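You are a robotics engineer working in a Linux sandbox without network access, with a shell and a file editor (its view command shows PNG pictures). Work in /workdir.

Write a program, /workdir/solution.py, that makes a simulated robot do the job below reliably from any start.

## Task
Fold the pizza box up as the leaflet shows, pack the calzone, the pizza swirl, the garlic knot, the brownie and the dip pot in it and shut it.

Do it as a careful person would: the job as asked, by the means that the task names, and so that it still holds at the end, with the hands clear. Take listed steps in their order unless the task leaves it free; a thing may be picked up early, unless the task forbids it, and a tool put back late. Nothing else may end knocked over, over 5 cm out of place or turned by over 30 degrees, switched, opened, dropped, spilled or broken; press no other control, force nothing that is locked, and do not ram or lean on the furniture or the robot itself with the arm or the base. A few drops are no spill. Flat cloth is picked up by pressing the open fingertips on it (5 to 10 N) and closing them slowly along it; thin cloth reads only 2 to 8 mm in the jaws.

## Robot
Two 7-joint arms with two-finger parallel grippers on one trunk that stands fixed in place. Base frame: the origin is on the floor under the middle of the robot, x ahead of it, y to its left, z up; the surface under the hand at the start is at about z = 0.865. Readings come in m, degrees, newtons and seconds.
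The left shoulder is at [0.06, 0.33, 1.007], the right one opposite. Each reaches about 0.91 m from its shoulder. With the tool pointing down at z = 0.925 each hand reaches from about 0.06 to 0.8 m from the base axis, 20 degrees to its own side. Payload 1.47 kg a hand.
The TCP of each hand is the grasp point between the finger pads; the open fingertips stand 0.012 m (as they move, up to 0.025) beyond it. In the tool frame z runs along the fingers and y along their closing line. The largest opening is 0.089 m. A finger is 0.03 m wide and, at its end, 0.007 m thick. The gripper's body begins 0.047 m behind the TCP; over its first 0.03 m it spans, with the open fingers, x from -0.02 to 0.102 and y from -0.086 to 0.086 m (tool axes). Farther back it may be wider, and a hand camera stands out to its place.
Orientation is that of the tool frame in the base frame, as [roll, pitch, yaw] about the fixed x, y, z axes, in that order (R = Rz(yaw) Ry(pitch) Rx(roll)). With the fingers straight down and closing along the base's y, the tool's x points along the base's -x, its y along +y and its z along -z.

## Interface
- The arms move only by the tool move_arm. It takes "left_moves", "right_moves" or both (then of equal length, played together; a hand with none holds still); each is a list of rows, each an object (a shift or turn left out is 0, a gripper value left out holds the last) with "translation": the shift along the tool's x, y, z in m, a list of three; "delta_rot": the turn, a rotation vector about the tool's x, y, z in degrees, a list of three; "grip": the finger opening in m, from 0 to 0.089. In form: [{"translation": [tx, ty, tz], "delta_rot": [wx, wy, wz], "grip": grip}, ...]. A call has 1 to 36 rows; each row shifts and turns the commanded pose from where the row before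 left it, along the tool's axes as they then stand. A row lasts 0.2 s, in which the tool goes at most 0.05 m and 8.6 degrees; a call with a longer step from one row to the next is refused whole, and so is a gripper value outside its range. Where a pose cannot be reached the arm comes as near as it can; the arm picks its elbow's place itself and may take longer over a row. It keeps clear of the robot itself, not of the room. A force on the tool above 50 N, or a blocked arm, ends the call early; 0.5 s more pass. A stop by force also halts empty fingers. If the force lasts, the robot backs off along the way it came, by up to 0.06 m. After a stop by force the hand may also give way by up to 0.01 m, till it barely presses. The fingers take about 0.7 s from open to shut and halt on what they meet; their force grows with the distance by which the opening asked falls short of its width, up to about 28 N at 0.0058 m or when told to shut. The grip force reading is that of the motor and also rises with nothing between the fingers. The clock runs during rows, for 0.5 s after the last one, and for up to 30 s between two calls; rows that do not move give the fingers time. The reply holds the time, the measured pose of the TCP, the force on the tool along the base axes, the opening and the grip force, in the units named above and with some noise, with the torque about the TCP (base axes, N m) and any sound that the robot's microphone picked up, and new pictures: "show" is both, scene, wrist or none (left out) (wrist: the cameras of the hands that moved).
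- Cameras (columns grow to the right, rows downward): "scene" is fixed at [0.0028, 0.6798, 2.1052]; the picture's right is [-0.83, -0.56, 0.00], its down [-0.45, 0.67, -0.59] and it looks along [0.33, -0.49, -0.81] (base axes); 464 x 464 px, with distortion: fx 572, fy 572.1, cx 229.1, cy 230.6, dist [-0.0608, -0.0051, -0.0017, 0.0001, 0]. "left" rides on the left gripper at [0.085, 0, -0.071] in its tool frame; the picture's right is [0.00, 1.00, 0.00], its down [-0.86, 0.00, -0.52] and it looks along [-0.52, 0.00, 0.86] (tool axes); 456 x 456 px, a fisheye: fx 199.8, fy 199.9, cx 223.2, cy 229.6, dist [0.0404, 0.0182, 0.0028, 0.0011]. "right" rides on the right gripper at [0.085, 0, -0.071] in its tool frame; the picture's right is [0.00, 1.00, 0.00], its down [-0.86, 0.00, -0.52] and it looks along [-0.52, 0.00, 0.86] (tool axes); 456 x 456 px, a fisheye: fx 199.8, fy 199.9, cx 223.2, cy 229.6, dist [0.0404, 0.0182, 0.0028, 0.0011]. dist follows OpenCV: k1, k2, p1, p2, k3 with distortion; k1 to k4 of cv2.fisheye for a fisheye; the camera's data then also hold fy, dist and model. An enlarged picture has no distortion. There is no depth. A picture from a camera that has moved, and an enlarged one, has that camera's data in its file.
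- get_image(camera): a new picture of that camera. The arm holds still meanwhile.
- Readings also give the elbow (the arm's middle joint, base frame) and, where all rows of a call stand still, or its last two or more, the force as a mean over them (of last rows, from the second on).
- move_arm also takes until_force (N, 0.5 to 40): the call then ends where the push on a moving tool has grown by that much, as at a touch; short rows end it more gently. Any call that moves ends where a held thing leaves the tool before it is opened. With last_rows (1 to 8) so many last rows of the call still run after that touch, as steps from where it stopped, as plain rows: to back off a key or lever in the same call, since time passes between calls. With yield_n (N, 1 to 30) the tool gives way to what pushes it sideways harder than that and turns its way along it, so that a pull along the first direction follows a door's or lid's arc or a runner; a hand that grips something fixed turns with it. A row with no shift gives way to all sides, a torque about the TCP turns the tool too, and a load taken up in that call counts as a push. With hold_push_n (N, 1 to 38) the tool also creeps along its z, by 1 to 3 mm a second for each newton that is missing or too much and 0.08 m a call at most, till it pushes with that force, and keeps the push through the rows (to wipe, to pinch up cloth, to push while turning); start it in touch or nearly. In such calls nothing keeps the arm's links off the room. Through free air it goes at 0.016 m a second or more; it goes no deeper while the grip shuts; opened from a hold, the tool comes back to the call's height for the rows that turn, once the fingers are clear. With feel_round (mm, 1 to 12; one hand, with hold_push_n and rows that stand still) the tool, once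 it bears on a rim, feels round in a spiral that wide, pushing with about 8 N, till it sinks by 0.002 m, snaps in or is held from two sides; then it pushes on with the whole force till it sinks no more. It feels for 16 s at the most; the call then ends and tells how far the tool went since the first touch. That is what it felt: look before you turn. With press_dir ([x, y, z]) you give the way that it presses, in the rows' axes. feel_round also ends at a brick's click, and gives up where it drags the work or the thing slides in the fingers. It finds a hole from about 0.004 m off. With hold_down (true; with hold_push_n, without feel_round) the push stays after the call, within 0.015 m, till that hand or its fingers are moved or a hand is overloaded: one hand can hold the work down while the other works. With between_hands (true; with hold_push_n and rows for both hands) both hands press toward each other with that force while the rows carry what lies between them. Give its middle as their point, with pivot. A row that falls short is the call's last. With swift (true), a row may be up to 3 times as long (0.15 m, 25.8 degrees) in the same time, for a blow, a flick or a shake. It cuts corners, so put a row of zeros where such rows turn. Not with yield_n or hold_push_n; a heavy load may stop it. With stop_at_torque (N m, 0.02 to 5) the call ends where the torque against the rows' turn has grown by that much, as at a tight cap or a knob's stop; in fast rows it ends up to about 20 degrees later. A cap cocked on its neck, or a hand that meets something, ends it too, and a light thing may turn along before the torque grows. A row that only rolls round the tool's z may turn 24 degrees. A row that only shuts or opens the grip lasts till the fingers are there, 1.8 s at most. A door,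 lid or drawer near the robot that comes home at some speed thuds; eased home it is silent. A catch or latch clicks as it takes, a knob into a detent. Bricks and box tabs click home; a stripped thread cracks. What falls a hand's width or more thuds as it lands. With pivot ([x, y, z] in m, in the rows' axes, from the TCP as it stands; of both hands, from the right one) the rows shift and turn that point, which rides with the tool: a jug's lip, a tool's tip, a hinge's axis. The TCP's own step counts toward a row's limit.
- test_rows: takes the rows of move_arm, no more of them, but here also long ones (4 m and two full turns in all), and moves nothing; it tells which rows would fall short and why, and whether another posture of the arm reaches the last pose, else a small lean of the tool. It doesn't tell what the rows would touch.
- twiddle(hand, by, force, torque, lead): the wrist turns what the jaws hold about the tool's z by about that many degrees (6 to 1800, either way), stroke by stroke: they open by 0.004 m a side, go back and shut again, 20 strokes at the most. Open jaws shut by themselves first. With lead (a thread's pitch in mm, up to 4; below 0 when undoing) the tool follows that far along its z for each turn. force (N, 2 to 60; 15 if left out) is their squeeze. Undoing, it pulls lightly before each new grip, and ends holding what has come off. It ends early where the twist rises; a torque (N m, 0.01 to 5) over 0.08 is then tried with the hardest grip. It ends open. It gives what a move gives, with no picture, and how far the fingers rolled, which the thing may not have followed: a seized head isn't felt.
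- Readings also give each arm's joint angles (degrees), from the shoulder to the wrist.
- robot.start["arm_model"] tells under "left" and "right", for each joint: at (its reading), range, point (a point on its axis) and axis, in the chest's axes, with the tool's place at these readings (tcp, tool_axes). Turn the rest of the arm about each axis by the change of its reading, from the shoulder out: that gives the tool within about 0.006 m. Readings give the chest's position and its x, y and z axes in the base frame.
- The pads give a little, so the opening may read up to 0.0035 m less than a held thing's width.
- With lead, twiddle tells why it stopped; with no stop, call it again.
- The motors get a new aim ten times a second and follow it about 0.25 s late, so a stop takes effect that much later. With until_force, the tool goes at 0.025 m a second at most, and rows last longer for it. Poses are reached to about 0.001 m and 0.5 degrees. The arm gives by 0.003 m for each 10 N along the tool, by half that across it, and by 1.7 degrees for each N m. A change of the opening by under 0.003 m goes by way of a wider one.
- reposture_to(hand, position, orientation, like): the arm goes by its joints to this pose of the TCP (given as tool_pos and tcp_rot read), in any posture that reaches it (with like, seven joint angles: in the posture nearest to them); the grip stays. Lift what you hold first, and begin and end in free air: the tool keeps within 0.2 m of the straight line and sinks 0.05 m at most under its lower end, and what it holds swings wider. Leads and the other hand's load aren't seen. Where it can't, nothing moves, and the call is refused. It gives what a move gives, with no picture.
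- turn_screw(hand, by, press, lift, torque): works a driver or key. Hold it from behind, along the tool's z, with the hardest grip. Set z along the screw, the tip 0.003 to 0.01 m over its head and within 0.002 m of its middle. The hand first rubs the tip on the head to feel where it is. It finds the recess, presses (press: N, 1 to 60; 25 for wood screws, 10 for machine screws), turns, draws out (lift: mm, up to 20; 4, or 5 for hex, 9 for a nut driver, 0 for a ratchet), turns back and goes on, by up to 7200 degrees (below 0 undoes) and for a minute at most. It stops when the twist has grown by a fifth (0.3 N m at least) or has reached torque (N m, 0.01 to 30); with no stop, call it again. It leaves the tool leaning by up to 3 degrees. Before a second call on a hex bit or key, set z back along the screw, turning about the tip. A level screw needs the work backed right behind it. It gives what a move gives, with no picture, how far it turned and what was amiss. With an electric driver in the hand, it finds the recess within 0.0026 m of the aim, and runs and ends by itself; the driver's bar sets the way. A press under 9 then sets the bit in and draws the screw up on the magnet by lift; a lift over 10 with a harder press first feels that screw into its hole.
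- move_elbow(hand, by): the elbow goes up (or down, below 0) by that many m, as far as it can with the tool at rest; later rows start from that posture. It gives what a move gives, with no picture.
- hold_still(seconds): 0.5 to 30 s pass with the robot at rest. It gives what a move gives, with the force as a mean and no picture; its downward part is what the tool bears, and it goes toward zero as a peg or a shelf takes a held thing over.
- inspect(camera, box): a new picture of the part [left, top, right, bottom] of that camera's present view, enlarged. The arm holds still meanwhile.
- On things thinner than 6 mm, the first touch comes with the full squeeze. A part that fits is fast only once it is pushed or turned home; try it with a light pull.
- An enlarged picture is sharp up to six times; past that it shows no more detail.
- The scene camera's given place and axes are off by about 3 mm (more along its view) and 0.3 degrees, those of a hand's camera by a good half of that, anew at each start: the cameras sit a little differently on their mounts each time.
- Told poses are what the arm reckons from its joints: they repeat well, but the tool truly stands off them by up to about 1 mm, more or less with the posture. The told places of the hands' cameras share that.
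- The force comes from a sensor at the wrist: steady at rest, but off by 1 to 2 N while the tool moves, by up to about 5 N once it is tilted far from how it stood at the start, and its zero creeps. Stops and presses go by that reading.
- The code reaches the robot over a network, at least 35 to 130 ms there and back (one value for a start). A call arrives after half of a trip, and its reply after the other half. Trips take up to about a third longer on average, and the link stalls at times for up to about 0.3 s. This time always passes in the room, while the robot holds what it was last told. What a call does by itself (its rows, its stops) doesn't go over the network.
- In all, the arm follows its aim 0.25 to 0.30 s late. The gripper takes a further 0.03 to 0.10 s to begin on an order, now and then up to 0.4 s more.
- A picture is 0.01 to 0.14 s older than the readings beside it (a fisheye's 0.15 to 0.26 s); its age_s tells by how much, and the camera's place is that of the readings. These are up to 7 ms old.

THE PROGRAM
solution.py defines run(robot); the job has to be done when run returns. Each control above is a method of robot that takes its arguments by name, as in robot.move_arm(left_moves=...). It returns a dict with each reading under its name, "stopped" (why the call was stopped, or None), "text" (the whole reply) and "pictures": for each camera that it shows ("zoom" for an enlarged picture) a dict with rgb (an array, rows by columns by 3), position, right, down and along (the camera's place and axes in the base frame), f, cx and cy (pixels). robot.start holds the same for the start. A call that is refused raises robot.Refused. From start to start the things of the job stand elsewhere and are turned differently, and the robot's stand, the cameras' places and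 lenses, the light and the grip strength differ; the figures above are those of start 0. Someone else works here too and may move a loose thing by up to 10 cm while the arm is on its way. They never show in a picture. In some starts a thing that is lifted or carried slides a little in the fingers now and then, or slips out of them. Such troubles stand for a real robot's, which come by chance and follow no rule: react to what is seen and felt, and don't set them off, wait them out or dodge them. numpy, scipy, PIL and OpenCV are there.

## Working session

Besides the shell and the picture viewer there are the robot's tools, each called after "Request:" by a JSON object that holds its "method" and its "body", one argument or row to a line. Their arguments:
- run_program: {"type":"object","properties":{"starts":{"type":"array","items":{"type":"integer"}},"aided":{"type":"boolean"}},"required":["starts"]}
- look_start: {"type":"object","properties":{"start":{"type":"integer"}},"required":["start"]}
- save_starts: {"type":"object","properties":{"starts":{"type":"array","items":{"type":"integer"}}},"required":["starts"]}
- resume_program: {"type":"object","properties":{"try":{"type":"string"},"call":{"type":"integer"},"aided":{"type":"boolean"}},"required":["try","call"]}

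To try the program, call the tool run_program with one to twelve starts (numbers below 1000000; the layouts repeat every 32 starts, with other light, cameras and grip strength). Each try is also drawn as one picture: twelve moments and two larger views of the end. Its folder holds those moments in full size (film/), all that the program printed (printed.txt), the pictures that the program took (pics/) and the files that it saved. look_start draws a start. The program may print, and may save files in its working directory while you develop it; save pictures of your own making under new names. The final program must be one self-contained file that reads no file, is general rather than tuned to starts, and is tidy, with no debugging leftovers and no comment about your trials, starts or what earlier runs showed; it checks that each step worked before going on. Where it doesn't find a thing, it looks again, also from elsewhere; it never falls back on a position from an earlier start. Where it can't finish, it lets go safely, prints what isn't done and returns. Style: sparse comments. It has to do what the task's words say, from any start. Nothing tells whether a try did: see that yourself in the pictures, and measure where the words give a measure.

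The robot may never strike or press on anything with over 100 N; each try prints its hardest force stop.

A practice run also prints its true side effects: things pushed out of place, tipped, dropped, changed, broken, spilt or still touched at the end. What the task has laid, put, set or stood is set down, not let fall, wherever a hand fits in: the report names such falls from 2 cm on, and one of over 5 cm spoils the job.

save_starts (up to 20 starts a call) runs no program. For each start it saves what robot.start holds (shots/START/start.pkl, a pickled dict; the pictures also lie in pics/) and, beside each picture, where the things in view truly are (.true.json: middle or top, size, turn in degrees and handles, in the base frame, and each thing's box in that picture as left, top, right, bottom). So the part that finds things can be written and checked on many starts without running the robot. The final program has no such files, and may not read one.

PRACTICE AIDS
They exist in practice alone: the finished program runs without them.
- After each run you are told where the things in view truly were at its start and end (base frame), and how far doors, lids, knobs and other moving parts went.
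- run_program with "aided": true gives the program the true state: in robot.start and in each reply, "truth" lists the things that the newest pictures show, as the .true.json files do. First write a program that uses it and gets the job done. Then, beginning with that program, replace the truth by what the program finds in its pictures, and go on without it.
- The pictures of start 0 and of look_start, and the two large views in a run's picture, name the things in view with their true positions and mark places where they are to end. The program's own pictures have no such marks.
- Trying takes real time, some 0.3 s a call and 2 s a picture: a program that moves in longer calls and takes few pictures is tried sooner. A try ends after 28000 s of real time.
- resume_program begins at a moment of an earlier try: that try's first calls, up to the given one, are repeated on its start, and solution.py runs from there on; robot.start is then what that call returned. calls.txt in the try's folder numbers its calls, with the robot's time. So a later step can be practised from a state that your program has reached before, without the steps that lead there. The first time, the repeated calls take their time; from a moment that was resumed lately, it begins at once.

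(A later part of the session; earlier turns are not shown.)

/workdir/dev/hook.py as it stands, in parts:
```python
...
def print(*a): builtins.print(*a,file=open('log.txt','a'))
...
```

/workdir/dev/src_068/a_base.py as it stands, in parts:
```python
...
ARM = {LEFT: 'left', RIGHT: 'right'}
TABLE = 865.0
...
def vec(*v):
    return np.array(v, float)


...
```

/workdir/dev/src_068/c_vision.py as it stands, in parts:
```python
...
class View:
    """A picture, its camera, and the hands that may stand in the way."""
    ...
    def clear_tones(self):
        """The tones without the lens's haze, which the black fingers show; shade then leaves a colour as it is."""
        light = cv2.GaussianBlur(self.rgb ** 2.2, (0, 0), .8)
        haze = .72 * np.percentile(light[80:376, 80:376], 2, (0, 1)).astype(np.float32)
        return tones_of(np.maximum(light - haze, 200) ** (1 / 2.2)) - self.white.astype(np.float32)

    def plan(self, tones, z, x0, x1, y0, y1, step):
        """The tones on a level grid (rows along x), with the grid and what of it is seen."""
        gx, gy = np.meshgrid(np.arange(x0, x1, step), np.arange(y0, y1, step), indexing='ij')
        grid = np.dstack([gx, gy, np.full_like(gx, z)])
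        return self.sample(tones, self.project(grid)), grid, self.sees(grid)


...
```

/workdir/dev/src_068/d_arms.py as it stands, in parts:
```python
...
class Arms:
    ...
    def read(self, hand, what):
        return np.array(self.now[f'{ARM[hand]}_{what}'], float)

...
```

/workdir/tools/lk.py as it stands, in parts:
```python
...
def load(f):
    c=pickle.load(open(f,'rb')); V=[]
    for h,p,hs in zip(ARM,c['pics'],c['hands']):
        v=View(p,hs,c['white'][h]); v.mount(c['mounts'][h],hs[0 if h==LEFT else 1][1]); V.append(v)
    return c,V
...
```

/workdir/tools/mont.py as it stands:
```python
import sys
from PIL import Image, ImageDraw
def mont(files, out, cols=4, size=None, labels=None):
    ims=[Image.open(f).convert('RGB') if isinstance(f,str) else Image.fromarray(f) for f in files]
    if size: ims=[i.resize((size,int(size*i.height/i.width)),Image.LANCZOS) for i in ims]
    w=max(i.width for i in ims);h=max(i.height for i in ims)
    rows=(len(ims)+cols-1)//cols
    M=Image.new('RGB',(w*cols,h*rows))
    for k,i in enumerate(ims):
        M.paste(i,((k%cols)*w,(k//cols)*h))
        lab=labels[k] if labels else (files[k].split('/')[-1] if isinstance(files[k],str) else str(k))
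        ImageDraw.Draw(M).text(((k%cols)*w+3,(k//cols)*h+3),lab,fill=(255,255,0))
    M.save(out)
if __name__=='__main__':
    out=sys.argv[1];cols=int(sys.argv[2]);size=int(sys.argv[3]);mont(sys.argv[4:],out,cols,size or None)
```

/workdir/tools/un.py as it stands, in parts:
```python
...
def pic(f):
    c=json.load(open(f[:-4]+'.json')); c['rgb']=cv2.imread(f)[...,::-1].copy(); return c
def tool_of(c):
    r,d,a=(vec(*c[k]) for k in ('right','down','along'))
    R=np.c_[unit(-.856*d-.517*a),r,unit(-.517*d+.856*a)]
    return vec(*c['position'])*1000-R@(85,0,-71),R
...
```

View /tmp/m.png

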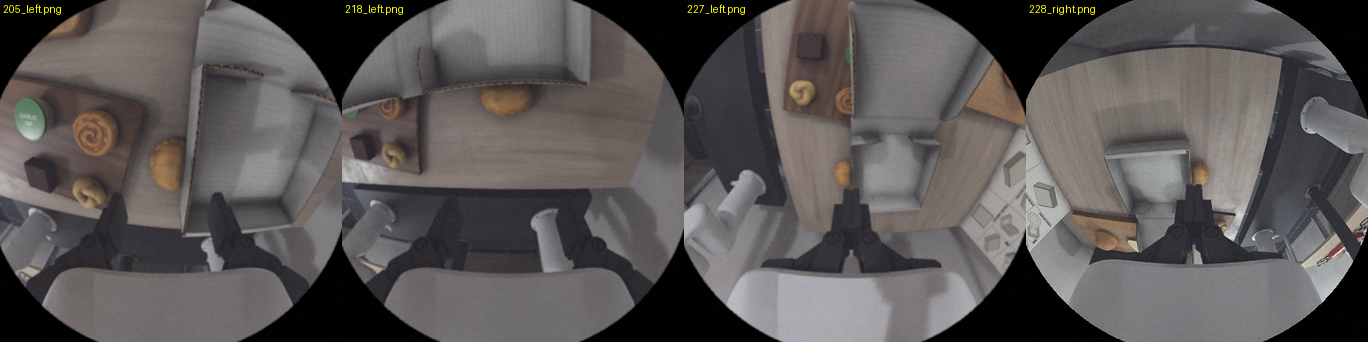

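```bash
cd /workdir; P=runs/069_start145/pics; python tools/mont.py /tmp/m.png 4 342 $P/273_left.png $P/276_left.png $P/289_left.png $P/293_left.png $P/295_left.png $P/298_left.png $P/300_left.png $P/311_left.png $P/331_left.png $P/337_left.png $P/353_left.png $P/376_left.png; for n in 273 276 289 293 295 298 300; do python -c "
import json;c=json.load(open('$P/${n}_left.json'));print($n,c['position'],c['down'],c.get('time_s'))"; done; sed -n 240,275p runs/069_start145/calls.txt | tr '\n' ';'; cat rs2; cat dev/hook.py
```

```text
273 [0.5249, 0.1477, 1.0569] [-0.8558, -0.0077, 0.5173] None
276 [0.6103, 0.1473, 1.0229] [-0.8557, -0.0089, 0.5174] None
289 [0.4506, -0.1516, 1.0763] [-0.8565, -0.0123, 0.516] None
293 [0.4896, -0.0102, 1.0563] [-0.8562, -0.009, 0.5167] None
295 [0.4745, 0.1967, 1.136] [-0.8567, -0.01, 0.5157] None
298 [0.475, -0.121, 1.1363] [-0.8568, -0.0097, 0.5155] None
300 [0.4754, 0.3665, 1.1367] [-0.8568, -0.0095, 0.5155] None
240 509.3 s move_arm;241 510.5 s move_arm;242 511.5 s hold_still;243 512.6 s hold_still;244 513.8 s move_arm;245 515.8 s move_arm;246 516.9 s hold_still;247 517.9 s hold_still;248 518.7 s move_arm;249 521.3 s move_arm;250 523.1 s move_arm;251 523.1 s get_image;252 523.3 s get_image;253 524.5 s move_arm;254 526.1 s move_arm;255 526.2 s get_image;256 529.3 s move_arm;257 529.3 s get_image;258 533.2 s move_arm;259 533.3 s get_image;260 537.8 s move_arm;261 537.8 s get_image;262 541.4 s move_arm;263 541.5 s get_image;264 543.3 s hold_still;265 544.3 s hold_still;266 545.1 s move_arm;267 546.2 s hold_still;268 547.2 s hold_still;269 548.0 s move_arm;270 551.6 s move_arm;271 552.9 s reposture_to;272 553.0 s get_image;273 553.1 s get_image;274 556.9 s move_arm;275 560.4 s move_arm;#!/bin/bash
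# ./rs2 "run_start STATEcall time first last extra_angles [frame]" ... : one dev solution for several resumes, chosen by robot time
python3 - "$@" <<'P'
import sys
o='def run(robot):\n    C=[\n'
for a in sys.argv[1:]:
    d,call,t,first,last,ang,*fr=a.split('|')
    S=[l for l in open(f'/workdir/runs/{d}/log.txt') if l.startswith(f'STATE {call} ')][-1].split(' ',2)[2].strip()
    import os,pickle
    if os.path.exists(f'/workdir/runs/{d}/things.pkl'): S=repr({**eval(S),'things':pickle.load(open(f'/workdir/runs/{d}/things.pkl','rb')).round().tolist()})
    o+=f'({t},{first},{last},{S},{ang},{fr[0] if fr else None}),\n'
o+="""]
    if robot.start['time_s']<1: return devrun(robot) and None
    t,first,last,S,ang,fr=min(C,key=lambda c:abs(c[0]-robot.start['time_s'])); S['angles'].update(ang)
    if fr: S['frame']=fr
    devrun(robot,first,last,S)
"""
open('/tmp/rs2.py','w').write(o)
P
/workdir/mk /tmp/rs2.py

# ---- dev only
import pickle,builtins
def print(*a): builtins.print(*a,file=open('log.txt','a'))
np.set_printoptions(precision=1, suppress=True, linewidth=200)
SHORT={'left side':'Ls','right side':'Rs','left front ear':'LF','right front ear':'RF','left back ear':'LB','right back ear':'RB','front':'fw','rim':'wt','inner':'iw','back':'bw','lid':'lid','left wing':'Lw','right wing':'Rw','flap':'fl'}
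LONG={'front':'front wall','rim':'wall top','inner':'inner wall','back':'back wall','left wing':'left lid wing','right wing':'right lid wing','flap':'lid flap'}
MODEL={'left': {'at': [64.8, -42.75, -35.4, 123.09, -23.25, 93.62, -144.33], 'point': [[0.06, 0.33, 0.0], [0.06, 0.33, 0.0], [-0.0247, 0.51, 0.2152], [0.0162, 0.4945, 0.2442], [0.308, 0.3224, 0.3368], [0.308, 0.3224, 0.3368], [0.3697, 0.2781, 0.2397]], 'axis': [[0.0, 0.0, -1.0], [0.9048, 0.4258, 0.0], [0.289, -0.6142, -0.7343], [0.5564, 0.732, -0.3932], [-0.8105, 0.5824, -0.0627], [0.5835, 0.8121, 0.0008], [-0.0001, -0.0009, 1.0]], 'tcp': [0.3697, 0.2783, 0.0899]}, 'right': {'at': [36.71, -7.2, 3.68, 98.06, 0.45, 89.27, -139.69], 'point': [[0.06, -0.33, 0.0], [0.06, -0.33, 0.0], [0.0306, -0.352, 0.2907], [0.0702, -0.3182, 0.2973], [0.3317, -0.0952, 0.3695], [0.3317, -0.0952, 0.3695], [0.3894, -0.0461, 0.2723]], 'axis': [[0.0, 0.0, 1.0], [-0.5978, 0.8016, 0.0], [-0.1005, -0.0749, 0.9921], [-0.6476, 0.7619, -0.008], [0.762, 0.6474, -0.0152], [-0.6475, 0.762, -0.0002], [-0.0017, -0.0018, -1.0]], 'tcp': [0.3892, -0.0464, 0.1225]}}
def I(v): return '('+','.join(str(int(round(x))) for x in v)+')'
def links(r,h):
    m=MODEL[h]; R,t=np.eye(3),np.zeros(3); P=[];ax=[]
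    for at,q,p,a in zip(m['at'],r[h+'_joint angles'],m['point'],m['axis']):
        p=np.array(p); P.append(R@p+t); ax.append(R@a); Q=rot(a,q-at); t=R@(p-Q@p)+t; R=R@Q
    tcp=R@np.array(m['tcp'])+t
    pts=np.array([P[1],P[2],P[3],P[4]+ax[4]*.30,P[4],P[6]+ax[6]*.097,tcp+ax[6]*.07])*1000+vec(0,0,1007)
    return np.concatenate([np.linspace(a,b,12) for a,b in zip(pts,pts[1:])])
def extra(r):
    return ' | '.join(l for l in r['text'].split('\n') if l and not l.startswith(('left_','right_','chest','time_s','left joints allow','right joints allow','hardest press','stops so far')))
class Spy:
    "wraps the robot: logs each call with the truth"
    def __init__(s,robot):
        s.r=robot; s.start=robot.start; s.Refused=robot.Refused; s.T={}; s.fresh=set(); s.n=0; s.job=None; s.note(robot.start); s.dump=[]
    def note(s,r):
        if r.get('truth'): s.T.update({t['name']:t for t in r['truth']}); s.fresh={t['name'] for t in r['truth']}
    def angles(s,fresh=False):
        k={n:'pizza box '+LONG.get(n,n) for n in SHORT}
        return {n:s.T[v].get('now',0) for n,v in k.items() if v in (s.fresh if fresh else s.T)}
    def pose(s):
        if 'pizza box' not in s.T: return None
        t=s.T['pizza box']; return vec(t['centre'][0]*1000,t['centre'][1]*1000,(t['yaw']+180)%180-90)
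    def state(s):
        o=[f'{SHORT[n]}{a:.0f}' for n,a in s.angles(True).items() if abs(a)>.9]
        if 'pizza box' in s.fresh:
            t=s.T['pizza box']; o.append('box'+I(s.pose()-s.job.arms.frame)+(f"t{t['tilt']}" if t['tilt'] else ''))
        if getattr(s,'item',None) in s.fresh:
            t=s.T[s.item]; o.append(s.item[:3]+I(to_local(s.job.arms.frame,vec(*t['centre'])*1000))+(f"t{t['tilt']}" if t['tilt'] else ''))
        o=[x for x in o if not re.fullmatch(r'(Ls|Rs|LF|RF|LB|RB|fw|wt|iw|Lw|Rw)(8[5-9]|9[0-7])',x)]
        return ' '.join(o if not getattr(s,'item',None) else o[-2:])
    def __getattr__(s,name):
        def call(**kw):
            r=getattr(s.r,name)(**kw); s.n+=1; s.note(r)
            if name in('move_arm','move_elbow','reposture_to','hold_still'):
                a=s.job.arms; a.now=r; o=''; s.dump.append({k:v for k,v in r.items() if k.startswith(('left_','right_','time'))}); pickle.dump(s.dump,open('joints.pkl','wb'))
                for h in ARM:
                    if ARM[h]+'_moves' in kw or name!='move_arm':
                        F=a.read(h,'force')@rot(Z,a.frame[2]); at=attitude_of(a.tool(h)[1],h)
                        o+=f" {ARM[h][0].upper()}{I(a.tip(h))}a{I(at)}F{I(F)}g{a.gap(h):.0f}"+(f"f{a.read(h,'finger_force'):.1f}" if getattr(s,"item",None) else "")
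                A,B=links(r,'left'),links(r,'right'); d=np.linalg.norm(A[:,None]-B,axis=2); i,j=np.unravel_index(d.argmin(),d.shape)
                w=B[:,1].min()-getattr(s.job,'right_edge',-999)+170
                odd=extra(r).replace('; the commanded pose is now the measured one','')
                if 'as much as was asked' in odd: odd='touch '+odd.split('stopped in')[0]
                print(f"#{s.n} t{r['time_s']:.0f}{o} {s.state()}"+(f' d{d.min():.0f}({i//12}{j//12})' if d.min()<150 else '')+(f' wall{w:.0f}' if w<110 else '')+(' !! '+odd[:250] if odd else '')+(' REPOSTURE '+I(kw['like'])+I(r[kw['hand']+'_joint angles']) if name=='reposture_to' else ''))
            return r
        return call
_look=Job.look
def look(self,*a,**k):
    spy=self.robot; before=(self.arms.frame.copy(),dict(self.angles))
    try: m=_look(self,*a,**k)
    finally:
        pickle.dump(dict(pics=[v.cam for v in self.views],hands=[v.hands for v in self.views],white=self.white,mounts=self.mounts,before=before,hinges=a,frame=self.arms.frame,angles=self.angles,tpose=spy.pose(),tangles=spy.angles(),T=spy.T),open(f'look{spy.n:03d}.pkl','wb'))
    T=spy.angles(); tp=spy.pose()
    print(f'LOOK {spy.n} {self.arms.frame} m{m:.2f} err',None if tp is None else self.arms.frame-tp,' '.join(f"{SHORT[n]}{self.angles[n]:.0f}/{T.get(n,np.nan):.0f}" for n,*_ in a))
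    return m
Job.look=look
_spy=Job.spy
def spy_(self,hand,*a,**k):
    v,F=_spy(self,hand,*a,**k); T=self.robot.T
    pickle.dump(dict(pic=v.cam,hands=v.hands,white=v.white,mount=self.mounts[hand],hand=hand,T=T,a=a,k=k,frame=self.arms.frame,angles=self.angles),open(f'spy{self.robot.n:03d}.pkl','wb'))
    print('SPY',self.robot.n,*[f"{n[:3]}{f.match:.2f}"+(I(f.point[:2]-vec(*T[n]['centre'][:2])*1000) if n in T else '') for n,f in F.items()])
    return v,F
Job.spy=spy_
_aim=Job.aim_at
def aim_(self,hand,name):
    r=_aim(self,hand,name); print('AIM',r and (r[0],len(r[1]))); return r
_pack=Job.pack
def pack_(self,name):
    self.robot.item=name; save(self); print('==',12+list(FOODS).index(name),'pack the',name); ok=_pack(self,name)
    if not ok: print('   CHECK FAILED')
    return ok
Job.pack=pack_
Job.aim_at=aim_
_fp=fit_pose
def fit_pose(views,angles,pose,span=12,turn=4,names=None):
    r=_fp(views,angles,pose,span,turn,names)
    if len(views)==1 and angles: print('GLANCE',span,r[0]-pose,f'{r[1]:.2f}')
    return r
def save(job): print('STATE',job.robot.n,repr({k:(v.round(2).tolist() if isinstance(v,np.ndarray) else {a:np.round(b,3).tolist() for a,b in v.items()} if isinstance(v,dict) else float(v)) for k,v in dict(frame=job.arms.frame,angles=job.angles,white=job.white,mounts=job.mounts,front_edge=job.front_edge,right_edge=job.right_edge,things=np.array([[x,job.things[np.abs(job.things[:,0]-x)<=5,1].min()] for x in np.arange(200,1000,10) if (np.abs(job.things[:,0]-x)<=5).any()])).items()}))
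def devrun(*a,**k):
    try: return devrun0(*a,**k)
    except Exception as e:
        import traceback; print('EXC',traceback.format_exc()[-900:])
def devrun0(robot,first=0,last=99,state=None,tries=5):
    spy=Spy(robot); job=spy.job=Job(spy)
    if state:
        job.arms.frame=vec(*state.pop('frame')); job.angles=state.pop('angles')
        if 'lane_end' in state: l=state.pop('lane_end'); state['things']=[[x,l] for x in range(200,1000,10)]
        for k,v in state.items(): setattr(job,k,{a:np.array(b) for a,b in v.items()} if isinstance(v,dict) else np.array(v) if isinstance(v,list) else v)
        job.arms.elbow_room=max(115,-185-job.right_edge); job.things=job.things if len(job.things)>200 else np.concatenate([job.things+(dx,dy) for dx in (0,5) for dy in range(0,100,4)])
    else:
        job.survey(); pickle.dump(job.things,open('things.pkl','wb')); print('survey',job.arms.frame,spy.pose(),{k:v.round(2).tolist() for k,v in job.mounts.items()},job.front_edge,job.right_edge,job.things[:,1].min())
    for i,(name,step) in enumerate(job.steps()):
        if not first<=i<=last: continue
        save(job)
        spy.item=None
        def logged():
            print('==',{12:17,13:18}.get(i,i),name); ok=step()
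            if not ok: print('   CHECK FAILED')
            return ok
        if not job.attempt(logged,tries): return job
    save(job); print('END',{n:(I(to_local(spy.pose(),vec(*spy.T[n]['centre'])*1000)),spy.T[n]['tilt']) for n in FOODS if n in spy.T},{SHORT[k]:round(v) for k,v in spy.angles().items()})
    return job
```

View /tmp/m.png

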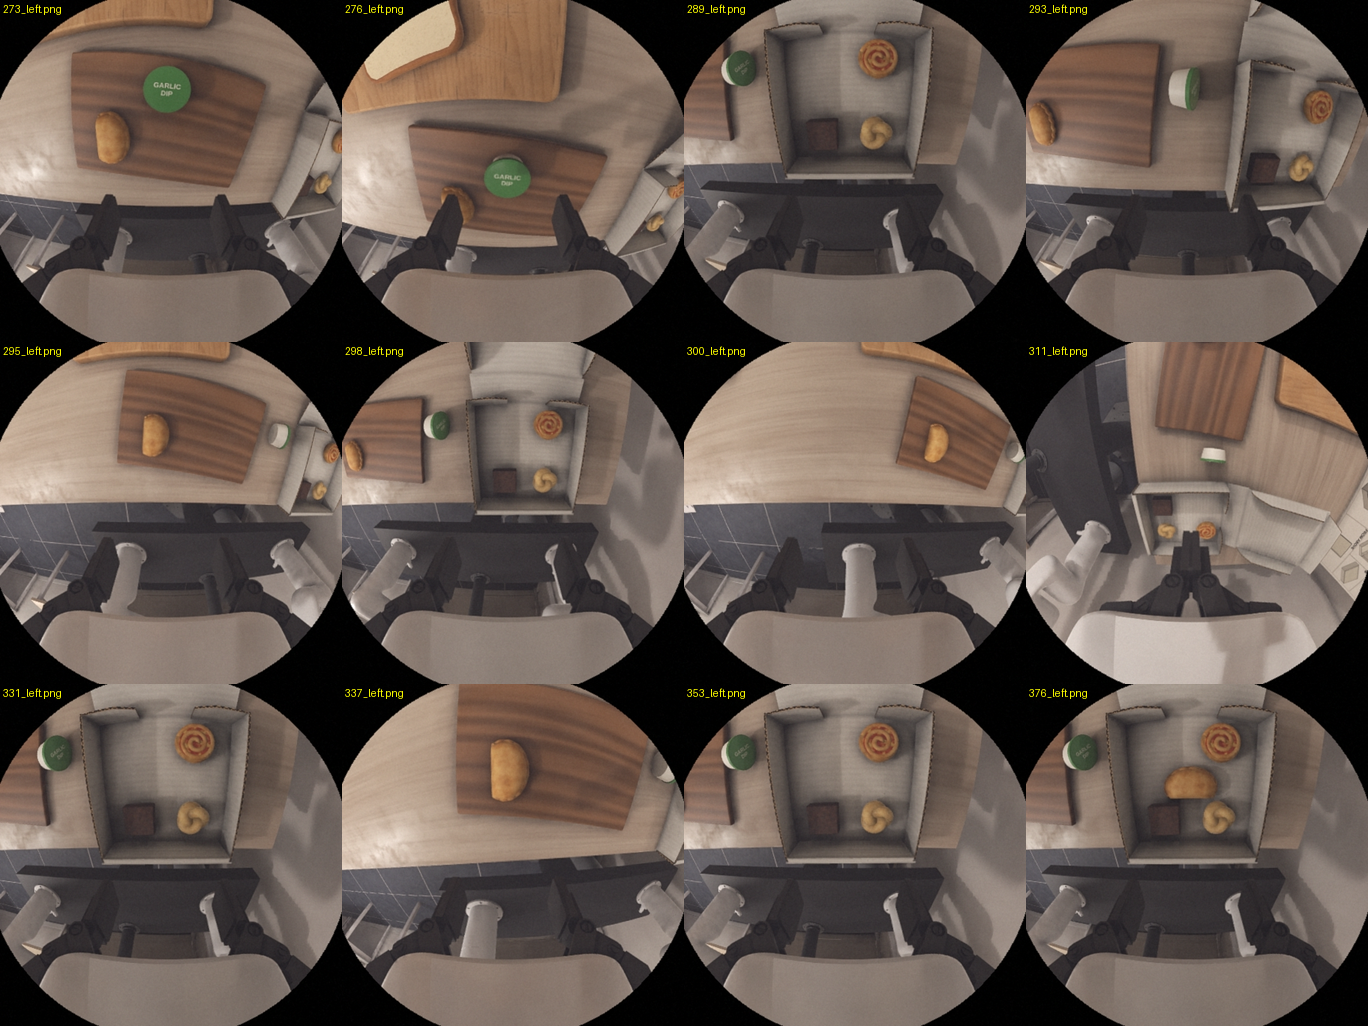

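```bash
cd /workdir; P=runs/069_start145/pics; ls $P | grep png | tr '\n' ' ' | cut -c330-520; python tools/mont.py /tmp/m.png 4 342 $P/15[0-9]_left.png $P/16[0-9]_left.png $P/17[0-9]_left.png $P/18[0-9]_left.png $P/19[0-9]_left.png $P/337_left.png $P/359_left.png; echo; sed -n 128,180p runs/069_start145/calls.txt | awk '{printf "%s:%s:%s ",$1,$2,substr($4,1,4)}'; echo; sed -n '/^class View/,/^def /p' src/c_vision.py
```

```text
ight.png 142_left.png 143_right.png 158_left.png 159_right.png 163_left.png 166_left.png 168_left.png 170_left.png 172_left.png 178_left.png 180_left.png 187_left.png 189_left.png 195_left.pn

128:360.2:get_ 129:364.9:move 130:368.1:move 131:368.1:get_ 132:369.7:move 133:370.9:move 134:370.9:get_ 135:372.7:move 136:372.9:get_ 137:374.4:move 138:374.5:get_ 139:376.1:move 140:376.1:get_ 141:377.5:move 142:379.5:move 143:380.2:move 144:381.2:move 145:382.6:move 146:382.6:get_ 147:384.2:move 148:384.3:get_ 149:385.7:move 150:387.7:move 151:388.5:move 152:389.5:move 153:390.8:move 154:390.9:get_ 155:392.6:move 156:392.6:get_ 157:394.1:move 158:396.1:move 159:396.8:move 160:397.8:move 161:399.8:move 162:399.8:get_ 163:402.2:move 164:402.2:get_ 165:403.7:move 166:405.7:move 167:406.5:move 168:408.6:move 169:409.4:move 170:410.6:repo 171:414.3:move 172:414.4:get_ 173:416.0:move 174:416.1:get_ 175:418.2:move 176:420.4:move 177:422.4:move 178:423.4:hold 179:424.5:hold 180:425.6:hold 
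class View:
    """A picture, its camera, and the hands that may stand in the way."""

    def __init__(self, picture, hands=(), white=None):
        self.cam, self.hands, self.blurs = picture, hands, {}
        self.mount(np.zeros(6), np.eye(3))
        self.rgb = np.asarray(picture['rgb'], np.float32)
        self.tones = tones_of(self.rgb + 8)
        # The gripper's white body, low in a hand camera's picture, shows the colour cast.
        self.white = np.median(self.tones[375:430, 170:280], (0, 1)) if white is None else white
        self.tones -= self.white

    def mount(self, error, tool):
        """Correct the told place of the camera by a shift and a turn, both in the tool's axes."""
        turn = Rotation.from_rotvec(tool @ np.radians(error[3:])).as_matrix()
        self.eye = vec(*self.cam['position']) * 1000 + tool @ error[:3]
        self.axes = np.array([self.cam[k] for k in ('right', 'down', 'along')], float) @ turn.T

    def project(self, points):
        c = self.cam
        x, y, z = np.moveaxis((points - self.eye) @ self.axes.T, -1, 0)
        if c.get('model') == 'fisheye':
            r = np.hypot(x, y) + 1e-9
            t = np.arctan2(r, z)
            scale = t * np.polyval([*c['dist'][::-1], 1], t * t) / r
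        else:
            scale = 1 / np.maximum(z, 1e-3)
        return np.stack([c['f'] * x * scale + c['cx'], c.get('fy', c['f']) * y * scale + c['cy']], -1) - .5

    def pixels_per_mm(self, point):
        return self.cam['f'] / np.linalg.norm(point - self.eye)

    def sees(self, points):
        uv, (h, w) = self.project(points), self.rgb.shape[:2]
        free = (uv > 3).all(-1) & (uv < (w - 4, h - 4)).all(-1)
        if self.cam.get('model') == 'fisheye':
            free &= np.linalg.norm(uv - (self.cam['cx'], self.cam['cy']), axis=-1) < .49 * w
        for tcp, R, gap in self.hands:
            a, b = (self.eye - tcp) @ R, (points - tcp) @ R
            for low, high in hand_boxes(gap):
                if not ((a > low) & (a < high)).all():
                    t0, t1 = (low - a) / (b - a + 1e-9), (high - a) / (b - a + 1e-9)
                    enter, leave = np.minimum(t0, t1).max(-1), np.maximum(t0, t1).min(-1)
                    free &= ~((enter < leave) & (leave > 0) & (enter < 1))
        return free

    def sample(self, image, uv):
        flat = uv.reshape(-1, 2).astype(np.float32)
        grid, depth = np.resize(flat, (len(flat) // 1024 + 1, 1024, 2)), image.shape[2]
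        got = cv2.remap(image, grid, None, cv2.INTER_LINEAR, borderMode=cv2.BORDER_REPLICATE)
        return got.reshape(-1, depth)[:len(flat)].reshape(*uv.shape[:-1], depth)

    def blurred(self, sigma):
        key = round(sigma, 1)
        if key not in self.blurs:
            self.blurs[key] = cv2.GaussianBlur(self.tones, (0, 0), key)
        return self.blurs[key]

    def match(self, pieces, reach):
        """How much pieces (..., n, 3) look like edges of card, from the tones reach mm to either side."""
        px = max(.7, reach * self.pixels_per_mm(pieces.reshape(-1, 3).mean(0)))
        uv, image = self.project(pieces), self.blurred(.6 * px)
        side = unit(uv[..., -1:, :] - uv[..., :1, :])[..., ::-1] * (px, -px)
        a, b = self.sample(image, uv + side).mean(-2), self.sample(image, uv - side).mean(-2)
        step = ((a - b) ** 2).sum(-1)
        return step / (step + .1 ** 2) * np.maximum(card_like(a), card_like(b))

    def clear_tones(self):
        """The tones without the lens's haze, which the black fingers show; shade then leaves a colour as it is."""
        light = cv2.GaussianBlur(self.rgb ** 2.2, (0, 0), .8)
        haze = .72 * np.percentile(light[80:376, 80:376], 2, (0, 1)).astype(np.float32)
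        return tones_of(np.maximum(light - haze, 200) ** (1 / 2.2)) - self.white.astype(np.float32)

    def plan(self, tones, z, x0, x1, y0, y1, step):
        """The tones on a level grid (rows along x), with the grid and what of it is seen."""
        gx, gy = np.meshgrid(np.arange(x0, x1, step), np.arange(y0, y1, step), indexing='ij')
        grid = np.dstack([gx, gy, np.full_like(gx, z)])
        return self.sample(tones, self.project(grid)), grid, self.sees(grid)


def hand_boxes(gap):
```

View /tmp/m.png

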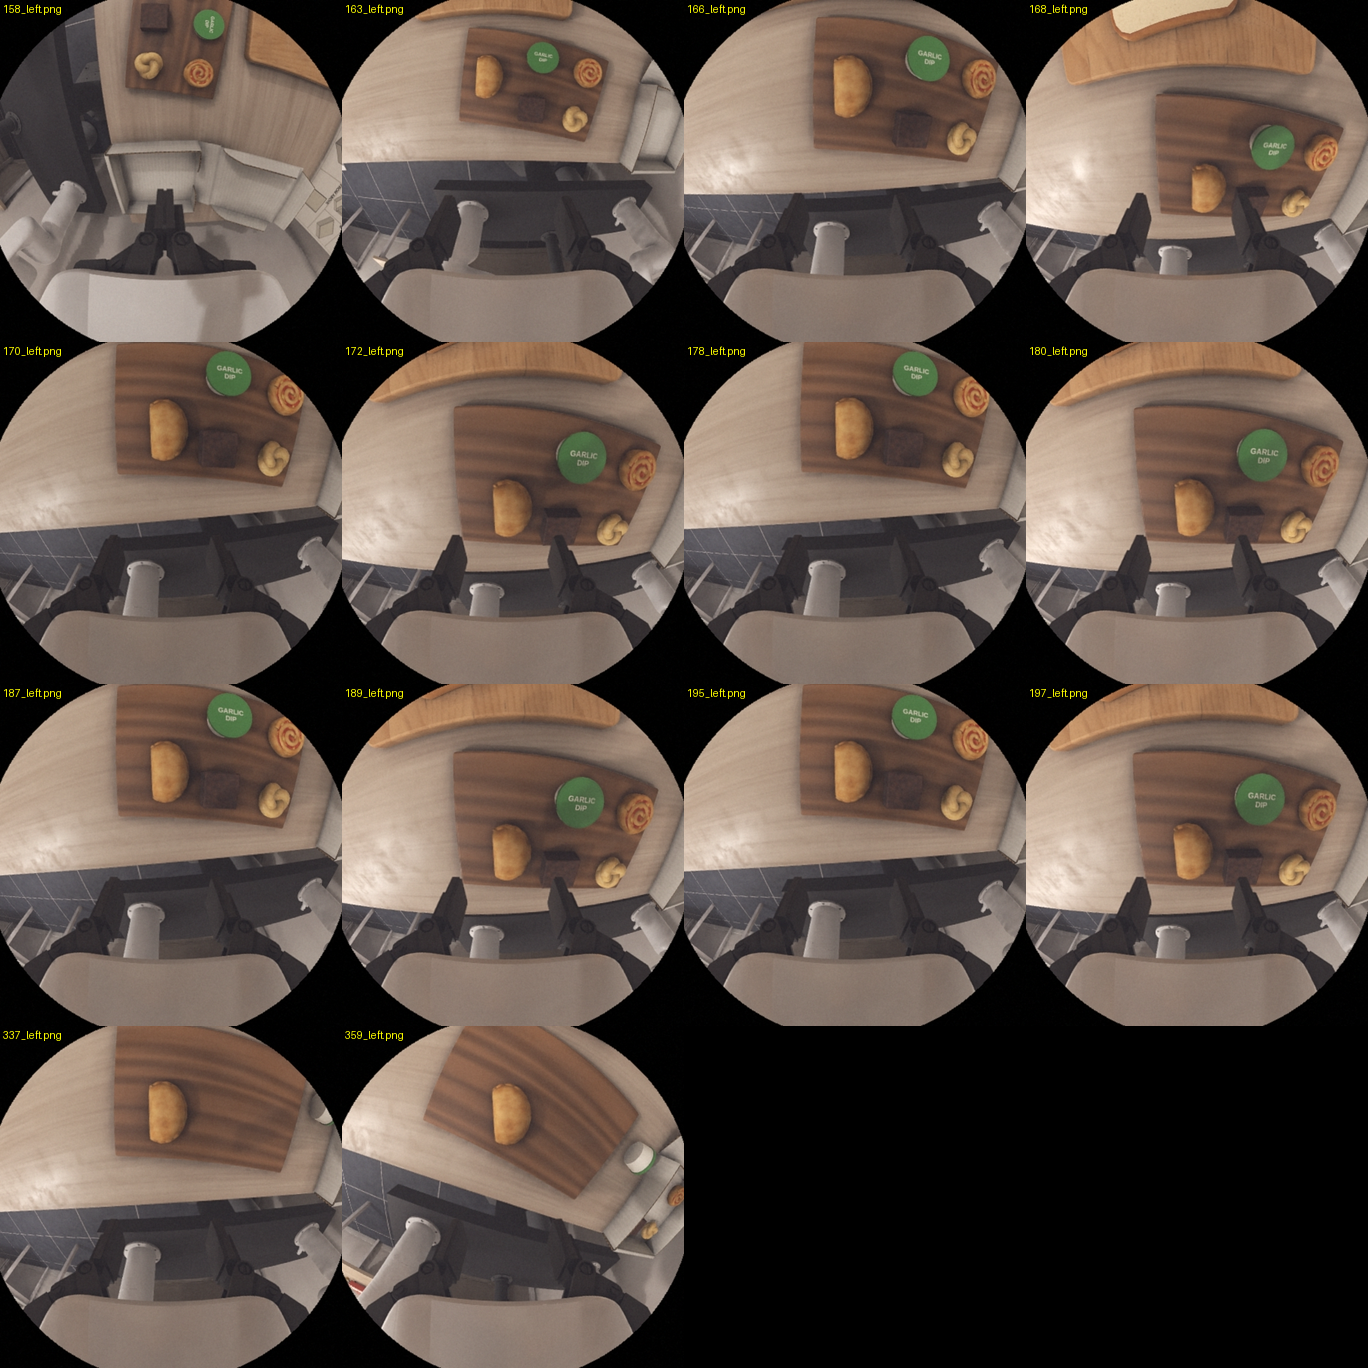

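```bash
cd /workdir; cat tools/vt.py | head -20; cat mk; ls -d runs/066* ; tail -30 runs/066*/solution.py | cut -c1-260; stat -c '%y %n' runs/066*/* | head -4 | cut -c12-80;  stat -c '%y %n' runs/06[3-4]*/calls.txt | cut -c12-80; nproc
```

```text
import sys,pickle,time,json,glob
sys.path.insert(0,'/workdir/tools')
from mont import mont
import numpy as np
np.set_printoptions(precision=2,suppress=True,linewidth=200)
for f in sorted(glob.glob('/workdir/src/[a-c]_*.py')): exec(compile(open(f).read(),f,'exec'))
def hands_of(r):
    return [(vec(*r[a+'_tool_pos'])*1000,Rotation.from_euler('xyz',r[a+'_tcp_rot'],degrees=True).as_matrix(),r[a+'_finger_gap']*1000) for a in ('left','right')]
def truth(i):
    T={}
    for c in ['scene','left','right']:
        for t in json.load(open(f'/workdir/shots/{i}/pics/000_{c}.true.json'))['things']: T[t['name']]=t
    return T
def tpose(b): return vec(b['centre'][0]*1000,b['centre'][1]*1000,(b['yaw']+180)%180-90)
def draw(view,angles,pose,k=2,col=(255,0,0),im=None):
    if im is None: im=cv2.resize(view.rgb.astype(np.uint8),None,fx=k,fy=k,interpolation=cv2.INTER_CUBIC)
    p,_=visible_edges(angles,to_local(pose,view.eye)); p=to_world(pose,p); ok=view.sees(p[:,2])
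    for q,o in zip(view.project(p),ok):
        for u in q[::2]: cv2.circle(im,tuple(int(round(x)) for x in (u+.5)*k-.5),1,col if o else (0,0,255),-1)
    return im
#!/bin/bash
# ./mk 'devrun(robot,...)'  -> dev solution ; ./mk final -> final solution
cd /workdir
if [ "$1" = final ]; then python3 -c "
import glob
open('solution.py','w').write('\n\n\n'.join(open(f).read().strip('\n') for f in sorted(glob.glob('src/[a-z]_*.py')))+'\n')"; else
cat src/[a-y]_*.py dev/hook.py > solution.py
if [ -f "$1" ]; then cat "$1" >> solution.py; else printf 'def run(robot):\n    %s\n' "$1" >> solution.py; fi; fi
python3 -m py_compile solution.py
runs/066_start104
    except Exception as e:
        import traceback; print('EXC',traceback.format_exc()[-900:])
def devrun0(robot,first=0,last=99,state=None,tries=5):
    spy=Spy(robot); job=spy.job=Job(spy)
    if state:
        job.arms.frame=vec(*state.pop('frame')); job.angles=state.pop('angles')
        if 'lane_end' in state: l=state.pop('lane_end'); state['things']=[[x,l] for x in range(200,1000,10)]
        for k,v in state.items(): setattr(job,k,{a:np.array(b) for a,b in v.items()} if isinstance(v,dict) else np.array(v) if isinstance(v,list) else v)
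        job.arms.elbow_room=max(115,-185-job.right_edge); job.things=job.things if len(job.things)>200 else np.concatenate([job.things+(dx,dy) for dx in (0,5) for dy in range(0,100,4)])
    else:
        job.survey(); pickle.dump(job.things,open('things.pkl','wb')); print('survey',job.arms.frame,spy.pose(),{k:v.round(2).tolist() for k,v in job.mounts.items()},job.front_edge,job.right_edge,job.things[:,1].min())
    for i,(name,step) in enumerate(job.steps()):
        if not first<=i<=last: continue
        save(job)
        spy.item=name[9:] if name.startswith('pack') else None
        def logged():
            print('==',i,name); ok=step()
            if not ok: print('   CHECK FAILED')
            return ok
        if not job.attempt(logged,tries) and not spy.item: return job
    save(job); print('END',{n:(I(to_local(spy.pose(),vec(*spy.T[n]['centre'])*1000)),spy.T[n]['tilt']) for n in FOODS if n in spy.T},{SHORT[k]:round(v) for k,v in spy.angles().items()})
    return job
def run(robot):
    C=[
(421.7,12,18,{'frame': [434.125, -148.6875, 1.4375000000000018], 'angles': {'left side': 90, 'right side': 90, 'front': 89, 'rim': 84, 'inner': 95, 'left wing': 94, 'right wing': 94, 'left front ear': 89, 'left back ear': 89, 'right front ear': 89, 'right back
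]
    if robot.start['time_s']<1: return devrun(robot) and None
    t,first,last,S,ang,fr=min(C,key=lambda c:abs(c[0]-robot.start['time_s'])); S['angles'].update(ang)
    if fr: S['frame']=fr
    devrun(robot,first,last,S)
00:00:00.000000000 +0000 runs/066_start104/calls.txt
06:53:10.047105652 +0000 runs/066_start104/film
00:00:00.000000000 +0000 runs/066_start104/film.png
06:52:00.519729499 +0000 runs/066_start104/joints.pkl
00:00:00.000000000 +0000 runs/063_start76/calls.txt
00:00:00.000000000 +0000 runs/064_start76/calls.txt
2
```

```bash
cd /workdir; cat > /tmp/g.py <<'E'
exec(open('/workdir/tools/un.py').read())
sys.path.insert(0,'/workdir/tools')
from mont import mont
out=[];lab=[]
def show(v,c,l):
    tones,grid,seen=v.plan(v.clear_tones(),TABLE+24,c[0]-60,c[0]+60,c[1]-60,c[1]+60,1)
    rgb=v.plan(v.rgb,TABLE+24,c[0]-60,c[0]+60,c[1]-60,c[1]+60,1)[0]
    g=tones[...,2]-.3*tones[...,1]
    im=np.concatenate([rgb,np.dstack([g>.5,g>.8,g>.3])*255.],0).astype(np.uint8)[:,:]
    out.append(im);lab.append(l+' %d'%(g>.5).sum())
d='runs/069_start145'; white={h:View(pic(f'{d}/pics/000_{a}.png')).white for h,a in ARM.items()}
for n in (289,293,295,298,311,359):
    p=pic(f'{d}/pics/{n}_left.png'); show(View(p,[(*tool_of(p),70)],white[1]),(493,-5),str(n))
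for n in (250,254,258,305):
    S=pickle.load(open(f'runs/068_start135/spy{n}.pkl','rb')); v=View(S['pic'],S['hands'],S['white']); show(v,vec(*S['T']['dip pot']['centre'])*1000,str(n)); print(S['T']['dip pot'])
mont(out,'/tmp/m.png',5,240,lab)
E
python /tmp/g.py | cut -c1-400 | head -2
```

```text
{'name': 'dip pot', 'centre': [0.494, -0.075, 0.889], 'size': [0.047, 0.047, 0.022], 'yaw': -138.0, 'tilt': 76, 'foot_top_z': [0.858, 0.92]}
{'name': 'dip pot', 'centre': [0.494, -0.075, 0.889], 'size': [0.047, 0.047, 0.022], 'yaw': -138.0, 'tilt': 76, 'foot_top_z': [0.858, 0.92]}
```

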